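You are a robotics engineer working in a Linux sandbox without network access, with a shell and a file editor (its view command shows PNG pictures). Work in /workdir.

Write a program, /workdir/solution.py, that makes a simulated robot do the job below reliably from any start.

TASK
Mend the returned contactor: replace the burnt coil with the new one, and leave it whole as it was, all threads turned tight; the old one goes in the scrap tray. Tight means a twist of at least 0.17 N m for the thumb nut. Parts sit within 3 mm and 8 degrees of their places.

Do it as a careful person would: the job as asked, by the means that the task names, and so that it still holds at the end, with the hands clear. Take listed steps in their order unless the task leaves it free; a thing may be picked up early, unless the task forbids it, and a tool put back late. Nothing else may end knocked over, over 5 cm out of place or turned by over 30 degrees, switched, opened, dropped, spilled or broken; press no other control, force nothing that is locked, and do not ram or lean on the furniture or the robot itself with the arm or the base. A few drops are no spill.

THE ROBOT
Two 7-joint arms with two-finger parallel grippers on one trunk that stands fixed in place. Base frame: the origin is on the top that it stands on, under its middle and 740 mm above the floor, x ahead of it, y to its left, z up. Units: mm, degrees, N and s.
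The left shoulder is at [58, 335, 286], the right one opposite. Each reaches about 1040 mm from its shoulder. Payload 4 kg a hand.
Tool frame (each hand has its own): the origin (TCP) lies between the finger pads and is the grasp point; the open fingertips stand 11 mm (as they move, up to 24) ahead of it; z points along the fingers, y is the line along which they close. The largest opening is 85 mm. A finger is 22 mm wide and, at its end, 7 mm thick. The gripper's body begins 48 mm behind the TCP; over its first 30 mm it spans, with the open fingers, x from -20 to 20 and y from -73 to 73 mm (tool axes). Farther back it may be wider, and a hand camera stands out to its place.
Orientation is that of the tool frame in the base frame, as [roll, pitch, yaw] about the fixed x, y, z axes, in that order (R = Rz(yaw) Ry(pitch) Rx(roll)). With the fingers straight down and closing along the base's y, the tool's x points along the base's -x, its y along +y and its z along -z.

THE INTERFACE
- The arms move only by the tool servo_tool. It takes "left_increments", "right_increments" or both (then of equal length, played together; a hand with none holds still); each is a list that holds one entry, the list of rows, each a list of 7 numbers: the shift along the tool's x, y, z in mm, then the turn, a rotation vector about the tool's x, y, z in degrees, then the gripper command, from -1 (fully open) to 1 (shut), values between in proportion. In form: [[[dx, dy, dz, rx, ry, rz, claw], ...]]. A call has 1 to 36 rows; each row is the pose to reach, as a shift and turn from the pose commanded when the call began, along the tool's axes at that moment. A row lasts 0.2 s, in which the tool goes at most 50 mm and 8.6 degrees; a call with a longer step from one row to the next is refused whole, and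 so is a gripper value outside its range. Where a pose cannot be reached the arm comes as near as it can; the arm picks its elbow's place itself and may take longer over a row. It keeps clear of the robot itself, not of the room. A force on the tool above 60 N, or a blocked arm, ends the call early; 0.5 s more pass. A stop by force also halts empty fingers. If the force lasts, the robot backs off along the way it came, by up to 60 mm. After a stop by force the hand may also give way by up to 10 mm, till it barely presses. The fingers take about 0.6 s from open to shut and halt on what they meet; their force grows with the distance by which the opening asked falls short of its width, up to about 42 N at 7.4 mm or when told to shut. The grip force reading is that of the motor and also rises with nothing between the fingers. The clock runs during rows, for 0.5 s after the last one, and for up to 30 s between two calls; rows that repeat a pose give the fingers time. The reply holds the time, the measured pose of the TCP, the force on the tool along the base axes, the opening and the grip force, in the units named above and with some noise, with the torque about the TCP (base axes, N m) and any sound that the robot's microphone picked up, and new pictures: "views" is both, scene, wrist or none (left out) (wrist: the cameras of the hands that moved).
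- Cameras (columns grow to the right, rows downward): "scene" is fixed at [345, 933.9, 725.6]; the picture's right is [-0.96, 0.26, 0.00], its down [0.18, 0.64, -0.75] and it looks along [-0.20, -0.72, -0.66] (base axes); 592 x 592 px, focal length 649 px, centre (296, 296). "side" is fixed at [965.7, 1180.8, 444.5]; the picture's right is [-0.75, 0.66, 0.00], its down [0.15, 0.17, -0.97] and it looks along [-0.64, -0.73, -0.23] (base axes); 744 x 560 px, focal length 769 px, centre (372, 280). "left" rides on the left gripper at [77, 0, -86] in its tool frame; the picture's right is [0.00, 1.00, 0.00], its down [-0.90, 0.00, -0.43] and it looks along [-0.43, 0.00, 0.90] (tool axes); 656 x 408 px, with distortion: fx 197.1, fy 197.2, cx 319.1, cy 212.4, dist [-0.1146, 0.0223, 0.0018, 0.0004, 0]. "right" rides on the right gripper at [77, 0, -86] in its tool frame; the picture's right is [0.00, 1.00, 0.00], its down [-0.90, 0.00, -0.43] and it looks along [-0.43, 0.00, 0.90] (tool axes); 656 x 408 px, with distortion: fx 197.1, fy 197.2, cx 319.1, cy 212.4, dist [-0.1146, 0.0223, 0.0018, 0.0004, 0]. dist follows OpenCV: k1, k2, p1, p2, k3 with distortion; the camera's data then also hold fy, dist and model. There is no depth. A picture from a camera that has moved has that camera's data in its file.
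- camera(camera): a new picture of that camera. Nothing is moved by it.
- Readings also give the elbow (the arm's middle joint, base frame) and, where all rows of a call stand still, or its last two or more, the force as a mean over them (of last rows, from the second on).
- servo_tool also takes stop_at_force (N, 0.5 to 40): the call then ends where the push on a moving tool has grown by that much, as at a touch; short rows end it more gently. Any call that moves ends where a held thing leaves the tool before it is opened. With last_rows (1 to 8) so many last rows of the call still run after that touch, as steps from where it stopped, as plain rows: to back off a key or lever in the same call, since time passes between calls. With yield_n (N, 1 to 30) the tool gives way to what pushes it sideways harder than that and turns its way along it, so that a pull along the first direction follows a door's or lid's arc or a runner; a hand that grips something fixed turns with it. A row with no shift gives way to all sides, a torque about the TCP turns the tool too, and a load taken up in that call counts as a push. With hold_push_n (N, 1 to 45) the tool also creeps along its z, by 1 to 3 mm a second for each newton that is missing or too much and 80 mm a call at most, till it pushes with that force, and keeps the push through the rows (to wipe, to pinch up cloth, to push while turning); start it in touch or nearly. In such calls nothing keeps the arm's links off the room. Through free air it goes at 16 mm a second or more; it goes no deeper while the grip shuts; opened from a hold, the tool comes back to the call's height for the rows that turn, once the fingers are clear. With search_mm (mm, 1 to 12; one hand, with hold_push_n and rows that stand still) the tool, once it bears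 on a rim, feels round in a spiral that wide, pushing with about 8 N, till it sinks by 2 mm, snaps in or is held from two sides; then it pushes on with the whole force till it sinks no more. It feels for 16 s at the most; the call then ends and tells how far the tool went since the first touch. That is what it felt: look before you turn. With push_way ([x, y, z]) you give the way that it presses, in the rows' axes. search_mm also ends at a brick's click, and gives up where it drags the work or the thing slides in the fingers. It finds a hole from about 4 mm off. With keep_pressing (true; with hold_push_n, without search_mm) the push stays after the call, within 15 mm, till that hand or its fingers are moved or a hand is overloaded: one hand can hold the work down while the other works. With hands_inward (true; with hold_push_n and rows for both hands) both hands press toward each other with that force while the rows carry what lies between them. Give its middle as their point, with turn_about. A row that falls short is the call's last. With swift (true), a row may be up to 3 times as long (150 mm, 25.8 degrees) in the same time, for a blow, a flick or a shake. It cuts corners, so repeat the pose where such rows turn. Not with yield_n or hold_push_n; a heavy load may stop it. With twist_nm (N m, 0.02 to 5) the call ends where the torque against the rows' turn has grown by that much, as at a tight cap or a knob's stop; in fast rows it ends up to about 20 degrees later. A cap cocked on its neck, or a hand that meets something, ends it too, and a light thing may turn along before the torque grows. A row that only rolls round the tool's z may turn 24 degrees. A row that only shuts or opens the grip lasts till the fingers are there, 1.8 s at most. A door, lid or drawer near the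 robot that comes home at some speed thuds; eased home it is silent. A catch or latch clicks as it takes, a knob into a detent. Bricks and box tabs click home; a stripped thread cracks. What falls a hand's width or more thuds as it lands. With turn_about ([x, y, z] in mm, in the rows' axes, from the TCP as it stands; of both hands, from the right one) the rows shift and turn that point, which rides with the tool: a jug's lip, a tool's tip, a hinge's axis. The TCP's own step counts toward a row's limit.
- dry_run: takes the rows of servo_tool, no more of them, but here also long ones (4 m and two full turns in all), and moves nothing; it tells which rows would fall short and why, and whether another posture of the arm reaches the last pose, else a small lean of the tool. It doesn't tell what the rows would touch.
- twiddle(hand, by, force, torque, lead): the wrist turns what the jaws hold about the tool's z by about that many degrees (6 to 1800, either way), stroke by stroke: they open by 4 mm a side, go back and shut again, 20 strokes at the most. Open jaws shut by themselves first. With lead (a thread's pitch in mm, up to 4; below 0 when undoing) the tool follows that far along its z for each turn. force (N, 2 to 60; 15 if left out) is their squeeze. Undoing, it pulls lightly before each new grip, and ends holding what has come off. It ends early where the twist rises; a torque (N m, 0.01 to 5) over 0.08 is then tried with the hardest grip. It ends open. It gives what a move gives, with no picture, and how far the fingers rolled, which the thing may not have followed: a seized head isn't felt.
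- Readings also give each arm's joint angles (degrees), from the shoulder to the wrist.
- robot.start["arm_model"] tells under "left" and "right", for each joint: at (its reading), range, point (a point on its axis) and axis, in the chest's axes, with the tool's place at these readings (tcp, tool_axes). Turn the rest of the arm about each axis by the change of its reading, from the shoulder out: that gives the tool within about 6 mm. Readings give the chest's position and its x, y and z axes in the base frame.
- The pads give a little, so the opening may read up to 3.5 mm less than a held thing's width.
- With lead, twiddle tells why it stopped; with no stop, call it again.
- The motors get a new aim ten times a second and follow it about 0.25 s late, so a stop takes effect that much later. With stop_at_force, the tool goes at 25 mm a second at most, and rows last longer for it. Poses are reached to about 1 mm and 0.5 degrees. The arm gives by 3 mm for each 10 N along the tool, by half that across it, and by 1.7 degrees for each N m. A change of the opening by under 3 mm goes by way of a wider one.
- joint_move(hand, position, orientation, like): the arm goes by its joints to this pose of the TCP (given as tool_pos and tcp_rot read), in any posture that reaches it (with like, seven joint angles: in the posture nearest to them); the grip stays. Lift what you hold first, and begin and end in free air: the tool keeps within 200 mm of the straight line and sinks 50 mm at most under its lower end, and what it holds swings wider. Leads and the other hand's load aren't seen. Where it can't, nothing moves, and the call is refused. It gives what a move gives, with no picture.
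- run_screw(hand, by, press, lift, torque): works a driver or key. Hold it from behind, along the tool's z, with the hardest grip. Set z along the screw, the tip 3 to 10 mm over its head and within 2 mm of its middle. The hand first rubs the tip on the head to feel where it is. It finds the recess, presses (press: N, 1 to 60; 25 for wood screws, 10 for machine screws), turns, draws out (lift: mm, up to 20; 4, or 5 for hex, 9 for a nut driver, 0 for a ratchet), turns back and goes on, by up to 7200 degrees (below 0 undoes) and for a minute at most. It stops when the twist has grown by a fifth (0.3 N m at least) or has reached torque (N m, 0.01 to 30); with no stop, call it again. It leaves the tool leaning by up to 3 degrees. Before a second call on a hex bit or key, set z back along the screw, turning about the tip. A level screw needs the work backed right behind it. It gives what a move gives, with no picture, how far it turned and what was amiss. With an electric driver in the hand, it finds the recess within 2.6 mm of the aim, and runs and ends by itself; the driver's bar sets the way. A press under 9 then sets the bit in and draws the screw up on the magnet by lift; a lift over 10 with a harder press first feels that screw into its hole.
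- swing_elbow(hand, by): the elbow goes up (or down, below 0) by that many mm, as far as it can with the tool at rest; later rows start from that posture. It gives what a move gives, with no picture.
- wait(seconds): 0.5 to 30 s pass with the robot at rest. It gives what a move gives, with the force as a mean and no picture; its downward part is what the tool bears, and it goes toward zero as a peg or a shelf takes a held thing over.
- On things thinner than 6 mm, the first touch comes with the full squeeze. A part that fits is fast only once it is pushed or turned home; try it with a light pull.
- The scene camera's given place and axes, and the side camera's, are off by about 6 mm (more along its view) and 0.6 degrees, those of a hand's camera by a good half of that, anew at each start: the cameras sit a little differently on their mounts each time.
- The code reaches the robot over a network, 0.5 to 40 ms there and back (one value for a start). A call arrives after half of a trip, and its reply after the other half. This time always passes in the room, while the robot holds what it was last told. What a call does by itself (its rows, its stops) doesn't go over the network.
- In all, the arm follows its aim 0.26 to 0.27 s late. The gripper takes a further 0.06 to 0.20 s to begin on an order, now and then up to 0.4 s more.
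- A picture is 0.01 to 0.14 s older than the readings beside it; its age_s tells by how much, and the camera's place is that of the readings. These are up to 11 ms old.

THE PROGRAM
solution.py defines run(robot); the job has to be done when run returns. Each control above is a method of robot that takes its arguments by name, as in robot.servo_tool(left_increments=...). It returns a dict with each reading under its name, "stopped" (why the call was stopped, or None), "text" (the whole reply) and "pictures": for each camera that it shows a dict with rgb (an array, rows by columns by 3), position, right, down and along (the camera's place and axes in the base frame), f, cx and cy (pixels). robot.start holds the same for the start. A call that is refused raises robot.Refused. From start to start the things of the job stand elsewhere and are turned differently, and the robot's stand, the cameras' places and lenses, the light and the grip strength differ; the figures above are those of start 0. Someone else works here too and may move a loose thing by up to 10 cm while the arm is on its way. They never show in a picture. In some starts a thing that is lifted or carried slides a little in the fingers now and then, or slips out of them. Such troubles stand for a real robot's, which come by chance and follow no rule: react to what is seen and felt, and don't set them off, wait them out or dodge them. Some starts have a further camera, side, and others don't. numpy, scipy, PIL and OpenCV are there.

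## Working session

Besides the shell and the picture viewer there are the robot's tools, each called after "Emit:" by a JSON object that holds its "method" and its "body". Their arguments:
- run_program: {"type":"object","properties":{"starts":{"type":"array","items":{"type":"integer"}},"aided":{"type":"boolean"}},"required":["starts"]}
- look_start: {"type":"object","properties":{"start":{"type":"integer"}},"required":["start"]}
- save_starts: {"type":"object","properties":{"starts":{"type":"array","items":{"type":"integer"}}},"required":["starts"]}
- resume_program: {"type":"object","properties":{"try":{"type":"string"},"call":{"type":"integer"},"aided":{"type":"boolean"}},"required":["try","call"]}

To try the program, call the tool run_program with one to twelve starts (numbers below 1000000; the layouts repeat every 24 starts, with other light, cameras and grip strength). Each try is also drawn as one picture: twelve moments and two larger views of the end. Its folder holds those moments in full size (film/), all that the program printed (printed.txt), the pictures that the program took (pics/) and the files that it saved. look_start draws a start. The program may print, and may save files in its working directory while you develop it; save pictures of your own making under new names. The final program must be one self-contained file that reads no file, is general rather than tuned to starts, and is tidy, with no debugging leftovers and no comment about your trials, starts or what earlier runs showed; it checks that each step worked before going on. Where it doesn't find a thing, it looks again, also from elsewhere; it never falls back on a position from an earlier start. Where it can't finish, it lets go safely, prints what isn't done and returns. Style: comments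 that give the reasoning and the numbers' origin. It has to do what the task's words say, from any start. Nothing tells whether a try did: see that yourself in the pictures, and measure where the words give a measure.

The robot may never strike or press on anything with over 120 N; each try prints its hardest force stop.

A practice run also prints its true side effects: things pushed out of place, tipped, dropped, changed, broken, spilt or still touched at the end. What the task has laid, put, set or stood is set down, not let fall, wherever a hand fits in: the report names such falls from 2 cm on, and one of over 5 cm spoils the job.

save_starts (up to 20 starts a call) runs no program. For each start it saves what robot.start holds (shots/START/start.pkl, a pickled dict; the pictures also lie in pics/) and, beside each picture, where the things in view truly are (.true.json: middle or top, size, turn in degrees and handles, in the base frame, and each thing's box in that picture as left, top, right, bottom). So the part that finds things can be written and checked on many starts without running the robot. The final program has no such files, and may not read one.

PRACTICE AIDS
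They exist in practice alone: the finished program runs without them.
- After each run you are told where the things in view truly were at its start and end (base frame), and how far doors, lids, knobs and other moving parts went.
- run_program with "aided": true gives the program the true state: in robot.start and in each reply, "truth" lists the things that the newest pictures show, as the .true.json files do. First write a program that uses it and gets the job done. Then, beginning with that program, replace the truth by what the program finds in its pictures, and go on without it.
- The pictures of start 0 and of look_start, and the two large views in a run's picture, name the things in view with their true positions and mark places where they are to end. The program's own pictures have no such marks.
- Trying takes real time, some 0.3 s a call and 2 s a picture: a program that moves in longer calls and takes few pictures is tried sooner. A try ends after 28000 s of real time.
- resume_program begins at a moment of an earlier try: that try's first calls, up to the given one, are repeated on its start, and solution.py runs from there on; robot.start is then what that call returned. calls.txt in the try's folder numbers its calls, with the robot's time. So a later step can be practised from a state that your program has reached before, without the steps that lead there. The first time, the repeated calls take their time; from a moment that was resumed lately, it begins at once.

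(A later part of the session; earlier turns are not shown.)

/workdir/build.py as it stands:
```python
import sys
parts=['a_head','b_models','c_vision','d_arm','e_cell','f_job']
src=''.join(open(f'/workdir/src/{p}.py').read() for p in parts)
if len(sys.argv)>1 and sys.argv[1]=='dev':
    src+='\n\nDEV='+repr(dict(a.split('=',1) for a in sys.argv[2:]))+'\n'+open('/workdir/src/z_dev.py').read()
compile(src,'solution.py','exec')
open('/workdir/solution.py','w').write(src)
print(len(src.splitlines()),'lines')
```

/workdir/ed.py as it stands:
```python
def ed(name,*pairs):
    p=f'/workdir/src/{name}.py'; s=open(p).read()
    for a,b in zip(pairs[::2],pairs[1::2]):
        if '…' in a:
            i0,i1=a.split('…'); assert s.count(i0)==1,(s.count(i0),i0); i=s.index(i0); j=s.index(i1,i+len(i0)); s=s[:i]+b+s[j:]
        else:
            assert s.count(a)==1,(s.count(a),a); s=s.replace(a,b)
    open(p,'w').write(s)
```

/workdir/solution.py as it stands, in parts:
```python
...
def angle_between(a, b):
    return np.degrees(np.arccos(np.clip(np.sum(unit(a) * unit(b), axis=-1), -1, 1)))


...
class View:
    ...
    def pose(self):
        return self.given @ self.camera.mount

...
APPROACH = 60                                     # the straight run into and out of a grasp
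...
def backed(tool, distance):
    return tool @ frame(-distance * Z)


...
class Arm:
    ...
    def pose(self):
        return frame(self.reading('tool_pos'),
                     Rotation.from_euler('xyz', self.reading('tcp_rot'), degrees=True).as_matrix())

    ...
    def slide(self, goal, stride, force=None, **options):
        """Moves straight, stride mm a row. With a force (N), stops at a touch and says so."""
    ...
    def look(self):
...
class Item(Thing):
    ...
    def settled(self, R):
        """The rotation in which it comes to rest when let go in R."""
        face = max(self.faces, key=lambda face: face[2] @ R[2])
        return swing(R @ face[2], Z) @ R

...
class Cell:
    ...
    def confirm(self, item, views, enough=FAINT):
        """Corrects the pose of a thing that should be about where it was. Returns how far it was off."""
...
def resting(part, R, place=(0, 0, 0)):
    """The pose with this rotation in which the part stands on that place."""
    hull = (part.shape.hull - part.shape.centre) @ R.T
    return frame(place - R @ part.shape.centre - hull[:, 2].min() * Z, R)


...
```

```bash
cd /workdir; cat src/f_job.py | sed -n 285,770p
```

```text
THREAD = 6.2     # turns between a tight nut and a free one; the pitch is 1 mm
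TIGHT = 0.25     # N m: three times the reading's noise above the 0.17 asked
FIRM = 5         # a nut is turned on for so many small steps at that twist, as the twist eases when left alone


class Job:
    def __init__(self, robot):
        self.cell = Cell(robot)
        self.planner = Planner(self.cell)
        self.grasp, self.hold_in_doubt = None, False
        self.cornered = Counter()    # how often there was no way to take a part

    def persist(self, action, *arguments, tries=20):
        """Repeats an action till it ends without a mishap."""
        for arm in self.cell.arms:
            arm.barred, arm.missed = [], []
        blocked = 0
        for _ in range(tries):
            try:
                return action(*arguments)
            except (Mishap, self.cell.robot.Refused) as mishap:
                trouble = mishap
            print(f'Trying again: {trouble}.')
            self.withdraw()
            blocked += isinstance(trouble, NoWay)
            if blocked == 2:
                blocked = -1
                with contextlib.suppress(Mishap):
                    self.cell.untangle()
        raise Stuck(str(trouble))

    def withdraw(self):
        """Lets things come to rest, and takes empty hands straight back out of wherever they are."""
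        self.cell.call('wait', seconds=1.5)
        for arm in self.cell.arms:
            with contextlib.suppress(Mishap):
                arm.aim = arm.pose
                if not arm.held and arm.opening < arm.reading('grip_width') - 1:
                    arm.set_fingers(arm.reading('grip_width') + 12)
                for _ in range(0 if arm.held else 4):
                    tools = np.array([arm.aim, backed(arm.aim, 30)])
                    now, then = arm.clearance(tools, arm.opening, self.cell.things_but())
                    if now > 25 or then < min(now, 8) - 3 or arm.aim[2, 3] > 200:
                        break
                    arm.slide(tools[1], 10)

    # -- picking and placing ------------------------------------------------------

    def measure(self, part, arm):
        """Checks from the hand that a part is still where it was. Returns how far it was off."""
        view, before = arm.look(), part.centre
        if part.fitted is None:
            return self.cell.confirm(part, [view])
        self.cell.track_contactor([view])
        self.cell.confirm(part, [view])
        return norm(part.centre - before)

    def close_in(self, part, grasp):
        """Brings the open fingers round a part, looking before and after in case it has been moved."""
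        arm = grasp.arm
        arm.preshape(grasp.opening)
        above = max(APPROACH, 145 - part.pose[2, 3] - part.grip[2] if part.fitted is not None else 0)
        arm.travel(backed(part.pose @ grasp.pose, above))
        self.measure(part, arm)
        tool = part.pose @ grasp.pose
        arm.slide(backed(tool, above), 5)
        if arm.slide(tool, 5, force=5) and norm(arm.pose[:3, 3] - tool[:3, 3]) > 3:
            # A falling part may have knocked others about.
            for doubtful in self.cell.neighbours(part):
                doubtful.sure = False
            if part.fitted is None:
                arm.barred.append(tool)
            raise Mishap(f'the fingers met something beside the {part.name}')
        if self.measure(part, arm) > 3:
            raise Mishap(f'the {part.name} has shifted')
        if norm((part.pose @ grasp.pose - arm.pose)[:3, 3]) > 1:
            arm.slide(part.pose @ grasp.pose, 1, force=5)

    def take(self, part, grasp):
        """Shuts the fingers on the part, which that centres between them."""
        arm = grasp.arm
        miss = (inv(arm.pose) @ part.pose @ grasp.pose)[:3, 3] * (1, 0, 1)
        # The pads give, so the opening may read up to 3.5 mm under the part's width.
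        if not -6 < arm.set_fingers(grasp.width - SQUEEZE) - grasp.width < 2.5:
            arm.set_fingers(grasp.opening)
            part.sure = False
            raise Mishap(f'the fingers did not close on the {part.name}')
        arm.held, arm.hold = part, shifted(inv(grasp.pose), miss)
        self.grasp, self.hold_in_doubt = grasp, False

    def pick(self, part, grasp):
        self.close_in(part, grasp)
        self.take(part, grasp)
        self.lift(grasp.arm)

    def lift(self, arm):
        """Straight up: out of the housing and over its studs, or off the bench."""
        part, cell = arm.held, self.cell
        low = apply(part.pose, part.shape.hull)[:, 2].min()
        inside = HOUSING.distance(apply(inv(cell.housing.pose), part.centre * (1, 1, 0) + 15 * Z)) < 15
        clear = max(130, low + 10) if inside else low + LIFT
        goal = shifted(arm.aim, (clear - low) * Z)
        part.fitted = None
        if inside:
            arm.slide(shifted(arm.aim, min(part.entry + 3, clear - low) * Z), 3)
        arm.slide(goal, 10)
        # A part that has slid in the fingers hangs too low to be carried off.
        seen = self.check_hold(arm, arm.look())
        sag = clear - apply(part.pose, part.shape.hull)[:, 2].min() if seen else SLIDE * inside
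        if sag > 3:
            arm.slide(shifted(arm.aim, sag * Z), 5)

    def check_hold(self, arm, view):
        """Measures how the part sits in the fingers, as it may have slid. Says whether that could be seen."""
        part, tool, others = arm.held, arm.pose, self.cell.things_but()
        if angle_between(part.centre - view.eye, -Z) < 18:    # a slide along the line of sight does not show
            return False
        view = copy.copy(view)
        view.near = [thing for thing in view.near if thing.name != 'held']

        def refined(slide, turn, spread):
            part.pose = shifted(turned(tool @ arm.hold, turn * tool[:3, 1], tool[:3, 3]), -slide * Z)
            fit(part, [view], others, spread)
            return self.cell.quality(part, [view], others) - abs(turn) / 600, part.pose

        results = [refined(slide, 0, PINCHED) for slide in (0, 5)]
        if max(score for score, _ in results) < part.enough + 0.05:
            results += [refined(slide, turn, SWUNG) for slide in range(0, SLIDE, 7) for turn in (0, -15, 15, -30, 30)]
        score, pose = max(results, key=lambda result: result[0])
        if score > 0.8 * SEEN:
            arm.hold = inv(tool) @ pose
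        part.pose = tool @ arm.hold
        return score > 0.8 * SEEN

    def release(self, arm):
        part, arm.held = arm.held, None
        arm.set_fingers(self.grasp.opening)
        return part

    def set_down(self, part, step, in_tray):
        cell, arm = self.cell, step.grasp.arm
        goal, tray = step.goal, cell.tray.pose
        arm.travel(shifted(goal @ inv(arm.hold), LIFT * Z))
        view = arm.look()
        # A touch that comes early tells of something in the way, but only if the hold is known well.
        leeway = 6 if self.check_hold(arm, view) and not self.hold_in_doubt else SLIDE + 10
        if in_tray:
            cell.confirm(cell.tray, [view], SEEN)
            goal = cell.tray.pose @ inv(tray) @ goal
        tool = goal @ inv(arm.hold)
        arm.slide(shifted(tool, (arm.aim[2, 3] - tool[2, 3]) * Z), 5)
        touched = (arm.slide(shifted(tool, (leeway - 1) * Z), 5, force=4)
                   or arm.slide(shifted(tool, -SLIDE * Z), 1, force=3))
        if not touched or arm.pose[2, 3] - tool[2, 3] > leeway:
            arm.slide(shifted(arm.aim, 35 * Z), 10)
            self.planner.bad_spots.append((goal[:3, 3], 30))
            cell.tray.sure &= not in_tray
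            self.hold_in_doubt = True
            raise Mishap(f'the place for the {part.name} is not clear')
        self.release(arm)
        place = apply(part.fallen(part.pose), part.shape.centre) * (1, 1, 0) + 4 * in_tray * Z
        part.pose = resting(part, part.settled(part.pose[:3, :3]), place)
        arm.slide(backed(arm.aim, APPROACH), 15)
        with contextlib.suppress(Mishap):
            cell.confirm(part, [arm.look()], 0.8 * part.enough)

    def insert(self, part, step):
        """Lowers the held part into its place, feeling round if it catches."""
        cell, arm = self.cell, step.grasp.arm
        turn = frame(R=(inv(cell.housing.pose) @ step.goal)[:3, :3])

        def tool_at(rise):
            return shifted(cell.housing.pose @ part.seat @ turn @ inv(arm.hold), rise * Z)

        # A part is tight on the stud only after turning; till then it rests on the thread's start.
        home, clear = THREAD * (part.shape is NUT), 132 - part.seat[2, 3]
        # From straight above, the held part hides much of the housing.
        views = [arm.look()] if arm.try_travel(tool_at(clear + 5) @ frame(-50 * X)) else []
        arm.travel(tool_at(clear))
        views.append(arm.look())
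        if not self.check_hold(arm, views[-1]) or tilt_of(arm.hold @ self.grasp.pose) > 6:
            raise Mishap(f'the {part.name} has shifted in the fingers')
        cell.track_contactor(views)
        arm.slide(tool_at(clear), 5)
        rise = part.entry + 3
        try:
            if arm.slide(tool_at(rise), 5, force=5):
                raise Mishap(f'the {part.name} met something above its place')
            views.append(arm.look())
            self.check_hold(arm, views[-1])
            cell.track_contactor(views)
            arm.slide(tool_at(rise), 1)
            for width in (1.5, 1.5, 2.5, 2.5, 0):
                arm.slide(tool_at(home - 3), 1.2, force=3)
                if part.pose[2, 3] - part.seat[2, 3] < home + 2:
                    break
                if not width:
                    raise Mishap(f'the {part.name} does not go in')
                self.feel_in(arm, width)
        except Mishap:
            if arm.held:
                arm.slide(shifted(arm.aim, (clear + part.seat[2, 3] - part.pose[2, 3]) * Z), 5)
            raise
        self.release(arm)
        part.fitted = shifted(part.seat @ turn, home * Z)
        cell.place_housing(cell.housing.pose)
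        arm.slide(shifted(arm.aim, (165 - arm.aim[2, 3]) * Z), 12)
        self.check_seat(part, arm)

    @staticmethod
    def feel_in(arm, width):
        """Circles out and back under a push too light to drag the jig, which slides at 8 N."""
        radii = width * np.minimum(np.linspace(0.3, 1.1, 30), np.linspace(5, 0, 30))
        arm.send([[*(rot(50 * k * Z) @ X * r)[:2], 0, 0, 0, 0.5 * r * np.sin(0.6 * k), arm.opening]
                  for k, r in enumerate(radii)], hold_push_n=3)

    def check_seat(self, part, arm):
        cell, view = self.cell, arm.look()
        cell.track_contactor([view])
        seat, others, scores = part.pose, cell.things_but(part), []
        # One picture fixes a pose only loosely, so it counts as askew only if that fits clearly better.
        for spread, reaches in (((0.7, 0.7, 0.7, 0.7, 0.7, 2), (3, 2, 2)), ((2, 2, 2, 3, 3, 3), (6, 4, 3, 2, 2))):
            part.pose = seat
            fit(part, [view], others, spread, reaches)
            scores.append(cell.quality(part, [view], others))
        off, part.pose = inv(seat) @ part.pose, seat
        margin = 0.15 if part is cell.new_coil else 0.08    # half of the coil's edges lie in the housing's shadow
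        if max(scores) < SEEN or scores[1] > scores[0] + margin and (norm(off[:3, 3]) > 3 or tilt_of(off) > 6):
            part.sure = False
            cell.locate(part)
            off = inv(seat) @ part.pose
            askew = min(abs(wrap(bearing(off[:3, 0]) - turn)) for turn in range(0, 360, part.symmetry))
            if part.fitted is None or norm(part.offset(off)) > 2.5 or part.shape is not NUT and askew > 6:
                raise Mishap(f'the {part.name} does not sit right')
            part.pose, part.fitted = seat, inv(cell.housing.pose) @ seat

    def nudge(self, part):
        """Slides a part out of a tight spot, with less force than would drag the jig."""
        nudge = self.planner.nudge(part)
        if not nudge:
            return
        arm, tool, shift, on_top = nudge
        arm.preshape(0)
        arm.travel(backed(tool, APPROACH))
        self.measure(part, arm)
        part.sure = False
        if not on_top:
            if not arm.slide(tool, 4, force=4):
                arm.slide(shifted(tool, shift), 3, force=5)
        elif arm.slide(shifted(tool, 4 * Z), 4, force=3) or arm.slide(shifted(tool, -8 * Z), 1, force=3):
            arm.slide(shifted(arm.aim, shift), 3, hold_push_n=4, push_way=(-arm.aim[2, :3]).tolist())
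        arm.slide(shifted(backed(arm.aim, 12), -2 * unit(shift)), 4)

    def make_room(self, part):
        """Carries off one of the loose parts beside a part. Says whether there was one to take."""
        self.planner.bad_spots.append((part.centre, BESIDE))
        for other in self.cell.neighbours(part)[1:]:
            step = other is not self.cell.burnt_coil and self.planner.plan(other, 'aside')
            if step:
                self.pick(other, step.grasp)
                self.set_down(other, step, False)
                return True
        return False

    def next_step(self, part, where, holder=None):
        held = self.grasp._replace(pose=inv(holder.hold)) if holder else None
        step = self.planner.plan(part, where, held)
        if not step:
            if not holder and part.fitted is None:
                self.cornered[part] += 1
                if self.cornered[part] < 3 or not self.make_room(part):
                    self.nudge(part)
            # What was barred may have come free, and the part may not lie as was thought.
            self.planner.bad_spots.clear()
            for arm in self.cell.arms:
                arm.barred.clear()
            part.sure = bool(holder)
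            raise Mishap(f'there is no way to move the {part.name}')
        return step

    def move(self, part, where):
        """Takes a part 'aside', into the 'tray' or to its 'seat', by as many steps as that needs."""
        cell = self.cell
        for _ in range(8):
            arm = next((arm for arm in cell.arms if arm.held), None)
            if where == 'tray' and not cell.tray.sure:
                self.find(cell.tray)
            if not arm and not part.sure:
                cell.locate(part)
            for other in cell.neighbours(part)[1:]:
                if not arm and not other.sure:
                    cell.locate(other)
            if where == 'aside' and not arm and cell.out_of_the_way(part):
                return
            if arm and (where == 'seat' or arm.held is not part):    # what would not go in is gripped anew
                self.set_down(arm.held, self.next_step(arm.held, 'aside', arm), False)
                continue
            step = self.next_step(part, where, arm)
            if not arm:
                self.pick(part, step.grasp)
            if step.last and where == 'seat':
                return self.insert(part, step)
            self.set_down(part, step, step.last and where == 'tray')
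            if step.last and where == 'tray':
                if not part.sure:
                    cell.locate(part)
                if (np.abs(apply(inv(cell.tray.pose), part.centre)) < (68, 53, 32)).all():
                    return
        raise Mishap(f'the {part.name} could not be brought to its place')

    def find(self, item):
        cell = self.cell
        if item.pose is None or not cell.examine(item, item.centre, cell.things_but(item)):
            item.pose = None
            cell.search(item)

    # -- the thumb nuts -------------------------------------------------------------

    def nut_grasp(self, nut):
        """The grasp in the middle of the longest stroke that the arm has room for, and that stroke."""
        arm, width = self.cell.worker, width_across(NUT, Y)
        grasps = np.array([frame(nut.grip, down(heading)) for heading in range(0, 360, 6)])
        tools = nut.pose @ grasps
        _, _, roll, room = arm.posture(tools)
        gap = arm.clearance(tools, width + 10, self.planner.obstacles(nut, True))
        free = (room > 0) & (np.abs(roll) < 155) & (gap > 2)
        run = max((list(run) for ok, run in itertools.groupby(np.argsort(roll), free.__getitem__) if ok),
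                  key=len, default=[])
        if not run:
            raise Mishap('there is no room to turn a thumb nut')
        while len(run) > 37:    # 216 degrees, there and back, fit into one call
            run.pop(0 if abs(roll[run[0]]) > abs(roll[run[-1]]) else -1)
        # Only the robot itself makes a run short, and there the servo knows best how far it can go.
        return Grasp(arm, grasps[run[len(run) // 2]], width, width + 14, 0), max(72.0, 12.0 * ((len(run) - 1) // 2))

    def start_turning(self, nut, way):
        """Puts the open fingers round the nut, rolled back for a stroke. Returns the grasp and the stroke."""
        grasp, angle = self.nut_grasp(nut)
        self.close_in(nut, grasp)
        back, ahead = (grasp.arm.room_to_roll(side * way * angle / 2) for side in (-1, 1))
        if way * (ahead - back) < 20:
            raise Mishap('there is no room to turn a thumb nut')
        grasp.arm.roll(back)
        return grasp._replace(pose=grasp.pose @ frame(R=rot(back * Z))), abs(ahead - back)

    def stroke(self, nut, arm, angle, stride=24, **options):
        """Grips the nut, turns it by the angle (clockwise above zero), lets go and turns back."""
        shut, wide = width_across(NUT, Y) - 6, width_across(NUT, Y) + 10
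        turns = np.linspace(0, angle, int(np.ceil(abs(angle) / stride)) + 1)
        raised = nut.fitted[2, 3] - nut.seat[2, 3]
        sink = raised - np.clip(raised - turns / 360, 0, THREAD)
        rows = [[0, 0, z, 0, 0, turn, shut] for z, turn in zip(sink, turns)]
        rows.append(rows[-1])
        back = np.linspace(angle, 0, int(np.ceil(abs(angle) / 24)) + 1)
        rows += [[0, 0, sink[-1], 0, 0, turn, wide] for turn in back]
        stopped = arm.send(rows, **options)
        if not stopped:
            nut.fitted = shifted(nut.fitted, -sink[-1] * Z)
            nut.pose = self.cell.housing.pose @ nut.fitted
        return stopped

    def unscrew(self, nut):
        cell = self.cell
        if not nut.sure:
            cell.locate(nut)
        if nut.fitted is None:
            return
        grasp, angle = self.start_turning(nut, -1)
        arm = grasp.arm
        left = 360 * (THREAD - (nut.fitted[2, 3] - nut.seat[2, 3]) + 0.5)
        for _ in range(8):
            while left > 1:
                if self.stroke(nut, arm, -min(angle, left)):
                    raise Mishap('the hand was stopped while undoing a thumb nut')
                left -= min(angle, left)
            # A light pull tells whether it is off its thread; a harder one would lift the housing.
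            tool = arm.aim
            self.take(nut, grasp)
            if not arm.slide(shifted(tool, 5 * Z), 0.5, force=3):
                return self.lift(arm)
            arm.slide(tool, 1)
            self.release(arm)
            left = 360
        raise Stuck('a thumb nut does not come off')

    def tighten(self, nut):
        cell = self.cell
        if not nut.sure:
            cell.locate(nut)
        if nut.fitted is None:
            self.move(nut, 'seat')
        grasp, angle = self.start_turning(nut, 1)
        arm = grasp.arm
        rest = np.mean([cell.call('wait', seconds=0.5)[f'{arm.name}_ft_torque'][2] for _ in range(4)])
        turned_by = firm = 0
        while turned_by < 360 * (THREAD + 4):
            # The stop acts 0.25 s late, so the last turn is taken slowly.
            fast = nut.fitted[2, 3] - nut.seat[2, 3] > 0.6 + angle / 360
            stroke = angle if fast else min(168, max(angle - 30, angle / 2))    # leaves room to draw it up
            start = arm.aim
            turned_by += stroke
            if not self.stroke(nut, arm, stroke, 24 if fast else 7, twist_nm=0.2 if fast else 0.12):
                continue
            firm += self.draw_up(arm, start, angle, rest, FIRM - firm)
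            if firm == FIRM:
                break
            arm.set_fingers(grasp.opening)
            self.roll_to(arm, start)
        if firm < 2:
            raise Mishap('a thumb nut does not get tight')
        arm.set_fingers(grasp.opening)
        arm.slide(shifted(arm.aim, 40 * Z), 12)
        nut.fitted = frame(nut.seat[:3, 3], nut.fitted[:3, :3])
        try:
            self.check_seat(nut, arm)
        except Mishap:
            # Tight short of its seat, it has started askew, and must come off to go on anew.
            if nut.fitted is not None and nut.fitted[2, 3] - nut.seat[2, 3] > 2.5:
                self.unscrew(nut)
            raise

    def draw_up(self, arm, start, angle, rest, wanted):
        """Turns on in small steps with the hardest grip. Returns how many of them took a twist of TIGHT.

        The pads slip round the nut at about twice that, so it cannot be overdone."""
        arm.set_fingers(0)
        left, firm = angle - (rotvec(start[:3, :3].T @ arm.aim[:3, :3])[2] + 30) % 360 + 30, 0
        for _ in range(int(min(left, 60) / 3)):
            if firm < wanted:
                arm.send([[0, 0, 0, 0, 0, 3, 0]])
                firm += int(arm.reading('ft_torque')[2] - rest > TIGHT)
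        return firm

    @staticmethod
    def roll_to(arm, tool):
        """Turns back to the start of a stroke, the way it came."""
        turn = (rotvec(tool[:3, :3].T @ arm.aim[:3, :3])[2] + 30) % 360 - 30
        arm.send([[0, 0, 0, 0, 0, -t, arm.opening] for t in np.linspace(0, turn, 12)])
        arm.slide(tool, 1)

    # -- all of it --------------------------------------------------------------------

    def tasks(self):
        cell = self.cell
        tasks = [('find the contactor', cell.survey), ('find the new coil', self.find, cell.new_coil)]
        for nut in cell.nuts:
            tasks += [('undo a thumb nut', self.unscrew, nut), ('lay the nut aside', self.move, nut, 'aside')]
        tasks += [('lift off the head', self.move, cell.head, 'aside'),
                  ('lift out the armature', self.move, cell.armature, 'aside'),
                  ('put the burnt coil in the scrap tray', self.move, cell.burnt_coil, 'tray')]
        for part in (cell.new_coil, cell.armature, cell.head):
            tasks.append((f'fit the {part.name}', self.move, part, 'seat'))
        return tasks + [('put on and tighten a thumb nut', self.tighten, nut) for nut in cell.nuts]

    def let_go(self):
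        """Sets down whatever is still held, and raises the hands."""
        cell = self.cell
        for arm in cell.arms:
            with contextlib.suppress(Mishap, Stuck):
                if arm.held:
                    self.set_down(arm.held, self.next_step(arm.held, 'aside', arm), False)
            with contextlib.suppress(Mishap):
                if arm.held:
                    arm.slide(shifted(arm.aim, -arm.aim[2, 3] * Z), 3, force=3)
                    self.release(arm)
        self.withdraw()
        for arm in cell.arms:
            with contextlib.suppress(Mishap):
                if arm.aim[2, 3] < 220:
                    arm.travel(shifted(arm.aim, (240 - arm.aim[2, 3]) * Z))


def run(robot):
    job = Job(robot)
    tasks = job.tasks()
    try:
        while tasks:
            job.persist(*tasks[0][1:])
            tasks.pop(0)
        print('The contactor is mended.')
    except (Stuck, robot.Refused) as reason:
        print(f'Stopped: {reason}. Not done: ' + '; '.join(task[0] for task in tasks) + '.')
    job.let_go()
```

```bash
cd /workdir; sed -n 1,284p src/f_job.py
```

```text
# ---------------------------------------------------------------------------
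# Planning one pick and place.
# ---------------------------------------------------------------------------

# grasp: the tool's pose in the part's frame. goal: where the part goes. last: whether that ends its journey.
Grasp = namedtuple('Grasp', 'arm pose width opening cost')
Step = namedtuple('Step', 'grasp goal last')
Nudge = namedtuple('Nudge', 'arm tool shift on_top')
NUDGE = 45       # takes a part out of a corner
LIFT = 55        # a carried part clears small unknown things
MOVE = 200       # the cost of one more move; other costs are scaled to about a millimetre of risk each
SLIDE = 30       # so far a part can slide before it leaves the pads
LEANS = (0, -15, 15, -30, 30, -38, 38, -45, 45, -51, 51)


def width_across(shape, axis):
    return np.ptp(shape.hull @ axis)


def resting(part, R, place=(0, 0, 0)):
    """The pose with this rotation in which the part stands on that place."""
    hull = (part.shape.hull - part.shape.centre) @ R.T
    return frame(place - R @ part.shape.centre - hull[:, 2].min() * Z, R)


def fitting_holds(part):
    """The grasps from above in which a part goes into and out of the housing, as in holds()."""
    # A slight lean, which still clears the studs, keeps the camera off a column beside the work.
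    return [[(frame(part.grip, down(heading) @ rot(lean * Y)), width_across(part.shape, Y), 4.0 * lean)]
            for heading in range(0, 360, min(part.symmetry, 180)) for lean in (0, 7)]


@functools.lru_cache
def holds(part, up):
    """Lists of (grasp, width, cost) for a part with that side up. Each list is one way of
    holding the hand, with ever less of the part between the pads."""
    shape, pinches, up = part.shape, part.pinches, unit(up)
    groups = fitting_holds(part) if angle_between(up, Z) < 25 else []
    if shape is NUT:    # any diameter will do that is about level
        level, turns = (unit(np.cross(up, Z)), (0, -22, 22)) if abs(up[2]) < 0.97 else (X, range(0, 180, 30))
        axes = [rot(turn * Z) @ level for turn in turns]
        pinches = [(axis, pinches[0][1]) for axis in axes] + pinches[1:]
    for (axis, point), side, lean in itertools.product(pinches, (1, -1), LEANS):
        if abs(up @ axis) > 0.7:
            continue
        width, y = width_across(shape, axis), side * axis
        z = rot(lean * y) @ unit(np.cross(y, np.cross(y, up)))
        x = np.cross(y, z)
        # The pads are 37 mm long; near the bench only their lower corner can reach the part.
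        surface = 100 - shape.cast(point - 100 * z, z[None])[0][0] if shape is HEAD else 0
        tips = [point + min(overlap, 30 - surface) * z + aside * x * np.sign(up @ x)
                for overlap, aside in ((11, 0), (6, 0), (3, 4), (2, 7))]
        R, cost = np.column_stack([x, y, z]), 30 + 0.3 * abs(lean) + 50 * abs(up @ axis)
        groups.append([(frame(tip - fingertip(width) * z, R), width, cost + 12 * k) for k, tip in enumerate(tips)])
    return groups


def releases(part, grasp):
    """The attitudes in which a part in this grasp can be let go on the bench, and their costs.

    Let go short of lying flat, it tips the rest of the way itself, which spares the hand some lean."""
    axis, corners, ups = grasp.pose[:3, 1], part.shape.hull - part.shape.balance, []
    for face in sorted(part.faces, key=lambda face: abs(face[2] @ axis)):
        up = unit(face[2] - (face[2] @ axis) * axis)
        if abs(face[2] @ axis) > 0.3 or any(angle_between(up, other) < 20 for other in ups):
            continue
        ups.append(up)
        # It falls back to this face for as long as tilting it raises its centre of mass.
        tilts = {way: [rot(way * tilt * axis) @ up for tilt in range(0, 44, 4)] for way in (1, -1)}
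        limits = {way: 4 * np.argmin(np.r_[np.diff((corners @ np.transpose(tilted)).min(0)) < 0, False])
                  for way, tilted in tilts.items()}
        way = max(tilts, key=lambda way: -tilts[way][1] @ grasp.pose[:3, 2])
        for tilt in (0, 12, 24):
            if tilt <= max(0, limits[way] - 10):
                yield swing(tilts[way][tilt // 4], Z), 3 * tilt + 3 * max(0, 24 - min(limits.values()))


class Planner:
    def __init__(self, cell):
        self.cell = cell
        self.bad_spots, self.nudged = [], []

    def spots(self, part):
        """Free places on the bench, and their costs: near the contactor, but with room round them."""
        cell = self.cell
        local = np.array(list(itertools.product(range(-680, 681, 20), range(-160, 381, 20), [0])), float)
        places, reach = apply(cell.bench, local) * (1, 1, 0), norm(part.shape.size[:2]) / 2
        things = cell.things_but(part) + cell.fixtures()
        low, high = (gaps(places[:, None] + height * Z, reach, things) for height in (5, 100))
        free = low > 22
        for spot, radius in self.bad_spots:
            free &= norm(places[:, :2] - spot[:2]) > reach + radius
        # Unknown things and the bench's edge show as something other than bare bench.
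        rings = places[:, None, None] + np.array([[rot(turn * Z) @ X * r for turn in range(0, 360, 20)]
                                                  for r in (reach / 2, reach + 15, 90, 130)])
        bare = cell.bare(rings)
        free &= bare[:, :2].mean((1, 2)) > 0.85
        cost = (0.5 * norm(local) + (1 - bare.mean(2)) @ (400, 400, 150, 100)
                + 2 * np.maximum(0, 55 - low) + 1.5 * np.maximum(0, 110 - high))
        cost += 2 * np.maximum(0, 205 - cell.from_edge(places))    # a dropped part may roll that far
        # The arms are cramped near their columns, and have to squeeze past the stand to get behind it.
        cost += 3 * np.maximum(0, 180 - np.min([norm(places[:, :2] - arm.shoulder[:2]) for arm in cell.arms], axis=0))
        cost += 2 * np.maximum(0, -places[:, 0] - 30)
        picked = []
        for i in np.flatnonzero(free)[np.argsort(cost[free])]:
            if not picked or norm(places[picked] - places[i]).min() > (35 if len(picked) < 30 else 70):
                picked.append(i)
        return places[picked], cost[picked]

    def stops(self, part, grasp, spots, ahead):
        """Poses on the bench for a part in this grasp, and their costs. ahead() rates the attitude it is let go in."""
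        places, costs = spots
        options = [(R, cost + ahead(R)) for R, cost in releases(part, grasp)
                   if angle_between(R @ grasp.pose[:3, 2], -Z) < MAX_TILT]
        options = [(resting(part, self.cell.jig.pose[:3, :3] @ rot(yaw * Z) @ R), cost)
                   for R, cost in options if np.isfinite(cost) for yaw in range(0, 360, 30)]
        poses = np.tile(np.reshape([pose for pose, _ in options], (-1, 1, 4, 4)), (1, len(places), 1, 1))
        poses[..., :3, 3] += places
        return poses.reshape(-1, 4, 4), np.add.outer([cost for _, cost in options], costs).ravel()

    def goals(self, part, grasp, where, spots):
        """The poses that would end the journey of a part in this grasp, and their costs."""
        cell = self.cell
        if where == 'aside':    # if it can be, upright, and so that the same move in reverse brings it back
            return self.stops(part, grasp, spots, lambda R: MOVE * sum(S[2, 2] <= 0.99 for S in (R, part.settled(R))))
        if where == 'seat':
            fits = (grasp.arm is cell.worker and grasp.pose[2, 2] < -0.98 and norm(grasp.pose[:3, 3] - part.grip) < 7
                    and (abs(grasp.pose[1, 1]) > 0.9 or part.shape is NUT))
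            poses = [cell.housing.pose @ part.seat @ frame(R=spin) for spin in part.spins if fits]
            return np.reshape(poses, (-1, 4, 4)), np.zeros(len(poses))
        # In the tray any side may be up.
        local = np.array(list(itertools.product((0, -16, 16, -32, 32), (0, -18, 18), [4])), float)
        return self.stops(part, grasp, (apply(cell.tray.pose, local), norm(local)), lambda R: 0)

    def obstacles(self, part, in_housing):
        """The fingers are known to fit round a part that is in its place."""
        return self.cell.things_but(part, *(self.cell.contactor() if in_housing else []))

    def grasps(self, part, pose, tried):
        """The ways to take the part where it lies, without those in tried, to which they are added."""
        cell, up = self.cell, tuple(pose[2, :3].round(3))
        fitted = part.fitted is not None and pose is part.pose
        groups = fitting_holds(part) if fitted else holds(part, up)
        group, grips, widths, costs = map(np.array, zip(*[(k, *option) for k, g in enumerate(groups) for option in g]))
        things, tools, found = self.obstacles(part, fitted), pose @ grips, {}
        for arm in [cell.worker] if fitted else cell.arms:
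            room = np.min([arm.posture(t)[3] for t in (tools, backed(tools, APPROACH), shifted(tools, 50 * Z))], axis=0)
            new, crowding = np.array([(arm, up, k) not in tried for k in group]), arm.crowding(tools)
            doubts = arm.doubts(backed(tools, APPROACH))
            new &= fitted | (doubts < 3)
            for width in set(widths[new & (room > 0)]):
                some = np.flatnonzero(new & (room > 0) & (widths == width))
                some = some[arm.lowest(tools[some], width) > 0.8]
                some = some[arm.clearance(tools[some], width, things) > 0.8] if len(some) else some
                for play in (22, 14, 8, 5):
                    if not len(some):
                        break
                    opening = min(85, width + play)
                    gap = arm.run_out(tools[some], opening, things)
                    free = (gap.min(0) > 1.5) & (gap[-1] > 6) & (arm.lowest(tools[some], opening) > 0.8)
                    for i, least in zip(some[free], gap.min(0)[free]):
                        cost = (costs[i] + 2 * (22 - play) + 3 * max(0, 12 - least) + 3 * max(0, 12 - room[i])
                                + 2 * crowding[i] + 40 * (arm is not cell.worker) + MOVE * doubts[i])
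                        found.setdefault((arm, up, group[i]), []).append(Grasp(arm, grips[i], width, opening, cost))
                    some = some[~free]
        tried.update(found)
        return [min(options, key=lambda grasp: grasp.cost) for options in found.values()]

    def steps(self, part, pose, grasp, goals, costs, in_housing=False):
        """Those of the goals that the arm can take the part to from its pose, with their costs, the cheapest first."""
        if not len(goals):
            return
        arm, things, tools = grasp.arm, self.obstacles(part, in_housing), goals @ grasp.pose
        # Leaning fingers may meet the surface just before the part does; it then drops the rest.
        floor = (goals[:, 2, :3] @ part.shape.hull.T).min(1) + goals[:, 2, 3]
        drop = np.maximum(0, floor - arm.lowest(tools, grasp.width))
        tools[:, 2, 3] += drop
        ways = [shifted(tools, 100 * Z)] if in_housing else [shifted(tools, LIFT * Z), backed(tools, APPROACH)]
        _, _, roll, room = arm.posture(tools)
        room = np.min([room, *(arm.posture(way)[3] for way in ways)], axis=0)
        rolled, lean = np.abs(roll - arm.posture((pose @ grasp.pose)[None])[2]), angle_between(tools[:, :3, 2], -Z)
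        total = (costs + grasp.cost + 3 * np.maximum(0, 12 - room) + 8 * drop + 3 * arm.crowding(tools)
                 + rolled / 8 + lean / 2 + MOVE * arm.doubts(ways[0]))
        if in_housing and part.shape is NUT:    # from the side, the stud shows under the nut
            total += 30 * np.abs(tools[:, :3, 0] @ self.cell.housing.pose[:3, 0])
        order = np.argsort(total)
        order = order[(room[order] > 0) & (drop[order] < 3.5)]
        for start in range(0, len(order), 24):
            some = order[start:start + 24]
            gap = arm.run_out(tools[some], grasp.opening, things)
            for i in some[(gap[0] > 2.5) & (gap[1:].min(0) > 7)]:
                yield total[i], tools[i] @ inv(grasp.pose)

    def plan(self, part, where, held=None):
        """The first of the fewest moves that bring the part there, or None (a best-first search)."""
        spots, queue, tried, visited, counter = self.spots(part), [], set(), set(), itertools.count()

        def ahead(R):
            """The moves that are left at least, overrated so that the search heads for the goal."""
            return 3 * MOVE * (1 + (where == 'seat') * np.ceil((angle_between(part.settled(R)[2], Z) - 1) / 110))

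        def offer(steps, grasp, last, spent, first):
            for cost, goal in itertools.islice(steps, 1):
                heapq.heappush(queue, (spent + cost, next(counter), Step(grasp, goal, last), steps, spent, first))

        def expand(pose, grasps, spent, first):
            for grasp in grasps:
                goals = self.goals(part, grasp, where, spots)
                offer(self.steps(part, pose, grasp, *goals, where == 'seat'), grasp, True, spent, first)
            if not any(entry[2].last for entry in queue):
                for grasp in grasps:
                    stops = self.stops(part, grasp, spots, ahead)
                    offer(self.steps(part, pose, grasp, *stops), grasp, False, spent, first)

        expand(part.pose, [held] if held else self.grasps(part, part.pose, set()), 0, None)
        while queue and len(visited) < 2500 and next(counter) < 60000:
            _, _, step, steps, spent, first = heapq.heappop(queue)
            if step.last:
                return first or step
            offer(steps, step.grasp, False, spent, first)
            place = apply(part.fallen(step.goal), part.shape.centre) * (1, 1, 0)
            rest = resting(part, part.standard(part.settled(step.goal[:3, :3])), place)
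            key = (*np.rint(place / 10), *np.rint(4 * rest[:3, :3].ravel()))
            if key not in visited:
                visited.add(key)
                expand(rest, self.grasps(part, rest, tried), spent + MOVE, first or step)
        return None

    def ways_out(self, part):
        """The directions in which a part could be slid toward free bench, with their costs, the cheapest first."""
        things, load = self.cell.things_but(part) + self.cell.fixtures(), load_spheres(part.shape)
        ways = np.array([rot(turn * Z) @ X for turn in range(0, 360, 15)])
        body = apply(part.pose, load[:, :3]) + 2 * Z
        swept = np.array([gaps(body + share * NUDGE * ways[:, None], load[:, 3], things) for share in (0, 0.2, 0.5, 1)])
        places, costs = self.spots(part)
        costs = (norm(part.centre + NUDGE * ways[:, None] - places) + 0.15 * costs).min(1, initial=1000)
        costs += 8 * np.maximum(0, np.minimum(swept[0], 0) - swept[1:]).sum(0)
        # The hand will need room above it.
        costs += 1.5 * np.maximum(0, 110 - gaps((part.centre * (1, 1, 0) + 100 * Z + NUDGE * ways)[:, None], 0, things))
        return [(costs[i], ways[i]) for i in np.argsort(costs)]

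    def nudge(self, part):
        """How the shut fingertips can move a part that no grasp fits, or None.

        They push it from behind if there is room for them, and else drag it by its top."""
        cell, things, corners = self.cell, self.cell.things_but(part), apply(part.pose, part.shape.hull)
        leans = [0 * X] + [lean * rot(side * Z) @ X for lean in (18, 34, 48) for side in range(0, 360, 30)]
        hands = np.array([frame(R=rot(lean) @ down(heading)) for lean in leans for heading in range(0, 360, 30)])
        points, radii = cell.worker.spheres(hands, 0)
        lowest = (points[..., 2] - radii).argmin(1)
        hands[:, :3, 3] = radii[lowest, None] * Z - points[np.arange(len(hands)), lowest]    # their tips at the origin
        eye = part.centre + 100 * Z
        top = eye - min(100, part.shape.cast(apply(inv(part.pose), eye), -part.pose[2:3, :3])[0][0]) * Z
        options = []
        for (cost, way), arm, on_top in itertools.product(self.ways_out(part)[:9], cell.arms, (False, True)):
            behind = 0 if on_top else ((part.centre - corners) @ way).max() + 15
            tools = shifted(hands, top if on_top else part.centre - behind * way - 3 * Z)
            shift = (NUDGE + 10 * (not on_top)) * way
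            cost += 30 * on_top + 40 * (arm is not cell.worker)
            cost += 60 * sum(norm(place - part.centre) < 12 and way @ earlier > 0.8 and on_top == mode
                             for place, earlier, mode in self.nudged)
            if options and cost > min(option[0] for option in options):
                continue
            path = np.array([tools, backed(tools, APPROACH), shifted(tools, shift / 2), shifted(tools, shift)])
            gap = np.minimum(12, np.min([arm.posture(poses)[3] for poses in path], axis=0))
            for poses, obstacles in zip(path, [things + [part] * (not on_top)] * 2 + [things] * 2):
                if (gap > 1.5).any():
                    gap[gap > 1.5] = np.minimum(gap[gap > 1.5], arm.clearance(poses[gap > 1.5], 0, obstacles))
            risks = (3 * (12 - gap) + 0.3 * angle_between(tools[:, :3, 2], -Z) + 2 * arm.crowding(tools)
                     + MOVE * arm.doubts(path[1]))
            options += [(cost + risks[i], Nudge(arm, tools[i], shift, on_top)) for i in np.flatnonzero(gap > 1.5)]
        if not options:
            return None
        nudge = min(options, key=lambda option: option[0])[1]
        self.nudged.append((part.centre, unit(nudge.shift), nudge.on_top))
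        return nudge


# ---------------------------------------------------------------------------
# The job.
# ---------------------------------------------------------------------------
```

```bash
cd /workdir; python3 - <<'EOF'
from ed import ed
ed('f_job', """        part.pose = resting(part, part.settled(part.pose[:3, :3]), place)
        arm.slide(backed(arm.aim, APPROACH), 15)
        with contextlib.suppress(Mishap):
            cell.confirm(part, [arm.look()], 0.8 * part.enough)
""", """        R = part.settled(part.pose[:3, :3])
        tipped = angle_between(R[2], part.pose[2, :3]) > 8    # then it may have skidded, and must show clearly
        part.pose = resting(part, R, place)
        arm.slide(backed(arm.aim, APPROACH), 15)
        with contextlib.suppress(Mishap):
            cell.confirm(part, [arm.look()], (1.1 if tipped else 0.8) * part.enough)
""")
EOF
awk 'length>120' src/[a-f]_*.py; python3 build.py; python3 -m pyflakes solution.py 2>/dev/null; (time OMP_NUM_THREADS=1 python3 mock.py all) 2>&1 | tail -32
```

```text
2393 lines
0 right ok lifts 11 drops 0 nudges 0 t 620 cpu 16 tight 3.4 other 26 strokes [120.0, 216.0] {} edge [155, 95, 170, 143, 136] len 3119 rows 201 mean h 88 >160: 0 [148, 139, 132, 130, 137]
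1 left ok lifts 10 drops 0 nudges 0 t 553 cpu 6 tight 13.3 other 3 strokes [216.0, 216.0] {} edge [185, 235, 235, 235, 235] len 2800 rows 175 mean h 98 >160: 0 [137, 139, 137, 130, 137]
2 left ok lifts 11 drops 0 nudges 0 t 669 cpu 18 tight 4.6 other 24 strokes [216.0, 72.0] {} edge [115, 115, 235, 163, 106] len 3573 rows 257 mean h 90 >160: 0 [137, 151, 132, 138, 132]
3 left ok lifts 10 drops 0 nudges 0 t 560 cpu 5 tight 90.8 other 2 strokes [216.0, 216.0] {} edge [185, 235, 215, 231, 116] len 3338 rows 206 mean h 98 >160: 0 [142, 137, 137, 130, 137]
4 right ok lifts 11 drops 0 nudges 0 t 588 cpu 7 tight -3.0 other 13 strokes [216.0, 168.0] {} edge [185, 235, 235, 195, 235] len 2816 rows 187 mean h 100 >160: 0 [137, 137, 137, 130, 137]
5 left ok lifts 11 drops 0 nudges 0 t 602 cpu 19 tight 4.8 other 4 strokes [216.0, 72.0] {} edge [115, 144, 235, 160, 81] len 2891 rows 190 mean h 93 >160: 0 [137, 132, 132, 130, 132]
6 left ok lifts 10 drops 0 nudges 0 t 556 cpu 4 tight 40.8 other 3 strokes [216.0, 216.0] {} edge [185, 235, 215, 212, 164] len 2903 rows 190 mean h 104 >160: 0 [142, 137, 137, 130, 137]
7 left ok lifts 10 drops 0 nudges 0 t 559 cpu 5 tight 109.5 other 2 strokes [216.0, 216.0] {} edge [185, 235, 235, 235, 235] len 3055 rows 191 mean h 90 >160: 0 [137, 137, 137, 130, 132]
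8 right ok lifts 11 drops 0 nudges 0 t 621 cpu 11 tight -2.9 other 22 strokes [216.0, 168.0] {} edge [185, 235, 235, 187, 235] len 3715 rows 254 mean h 89 >160: 0 [137, 137, 137, 130, 132]
9 left ok lifts 10 drops 0 nudges 0 t 558 cpu 5 tight 43.0 other 2 strokes [216.0, 216.0] {} edge [185, 235, 235, 235, 119] len 2982 rows 212 mean h 95 >160: 0 [137, 138, 137, 130, 137]
10 right ok lifts 11 drops 0 nudges 0 t 588 cpu 8 tight -3.0 other 10 strokes [216.0, 168.0] {} edge [185, 235, 235, 206, 235] len 2812 rows 190 mean h 96 >160: 0 [137, 137, 137, 130, 137]
11 left ok lifts 10 drops 0 nudges 0 t 542 cpu 4 tight 83.9 other 2 strokes [216.0, 216.0] {} edge [185, 235, 235, 235, 235] len 3020 rows 193 mean h 91 >160: 0 [137, 137, 137, 130, 137]
12 left ok lifts 10 drops 0 nudges 0 t 544 cpu 4 tight 74.0 other 1 strokes [216.0, 216.0] {} edge [185, 235, 235, 228, 112] len 2937 rows 202 mean h 94 >160: 0 [142, 137, 137, 130, 132]
13 right ok lifts 11 drops 0 nudges 0 t 583 cpu 8 tight -3.1 other 11 strokes [216.0, 168.0] {} edge [185, 235, 235, 173, 235] len 2785 rows 181 mean h 96 >160: 0 [137, 137, 137, 153, 132]
14 right ok lifts 11 drops 0 nudges 0 t 608 cpu 12 tight 3.6 other 25 strokes [120.0, 216.0] {} edge [185, 115, 95, 163, 185] len 2600 rows 172 mean h 94 >160: 0 [148, 137, 137, 130, 132]
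16 right ok lifts 11 drops 0 nudges 0 t 596 cpu 9 tight -2.9 other 11 strokes [216.0, 168.0] {} edge [185, 235, 235, 215, 235] len 3572 rows 230 mean h 92 >160: 0 [137, 137, 137, 130, 133]
17 left ok lifts 10 drops 0 nudges 0 t 546 cpu 4 tight 45.2 other 2 strokes [216.0, 216.0] {} edge [185, 235, 235, 235, 235] len 2981 rows 181 mean h 95 >160: 0 [137, 137, 137, 130, 137]
18 right ok lifts 11 drops 0 nudges 0 t 643 cpu 37 tight 7.0 other 25 strokes [120.0, 216.0] {'rose': 1} edge [115, 119, 119, 92, 159] len 3941 rows 281 mean h 102 >160: 0 [137, 156, 143, 140, 157]
19 left ok lifts 10 drops 0 nudges 0 t 555 cpu 5 tight 34.5 other 2 strokes [216.0, 216.0] {} edge [185, 235, 235, 196, 173] len 2657 rows 172 mean h 94 >160: 0 [137, 137, 137, 130, 137]
20 left ok lifts 10 drops 0 nudges 0 t 555 cpu 4 tight 61.8 other 1 strokes [216.0, 216.0] {} edge [185, 235, 235, 235, 235] len 3184 rows 194 mean h 91 >160: 0 [137, 137, 132, 130, 137]
21 right ok lifts 11 drops 0 nudges 0 t 600 cpu 7 tight -3.0 other 26 strokes [216.0, 168.0] {} edge [185, 235, 235, 185, 235] len 2768 rows 183 mean h 96 >160: 0 [137, 137, 137, 155, 137]
22 right ok lifts 11 drops 0 nudges 0 t 631 cpu 23 tight -3.1 other 26 strokes [216.0, 168.0] {} edge [185, 235, 233, 193, 235] len 3947 rows 270 mean h 115 >160: 31 [137, 154, 137, 130, 277]
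23 left ok lifts 10 drops 0 nudges 0 t 556 cpu 5 tight 70.6 other 2 strokes [216.0, 216.0] {} edge [185, 235, 215, 234, 235] len 3515 rows 220 mean h 94 >160: 0 [137, 154, 137, 130, 137]

real	3m56.148s
user	3m53.236s
sys	0m0.473s
```

```bash
cd /workdir; python3 build.py; grep -c "z_dev\|pickle\|open(" solution.py; cp solution.py solution_046.py
```

```text
2393 lines
0
```

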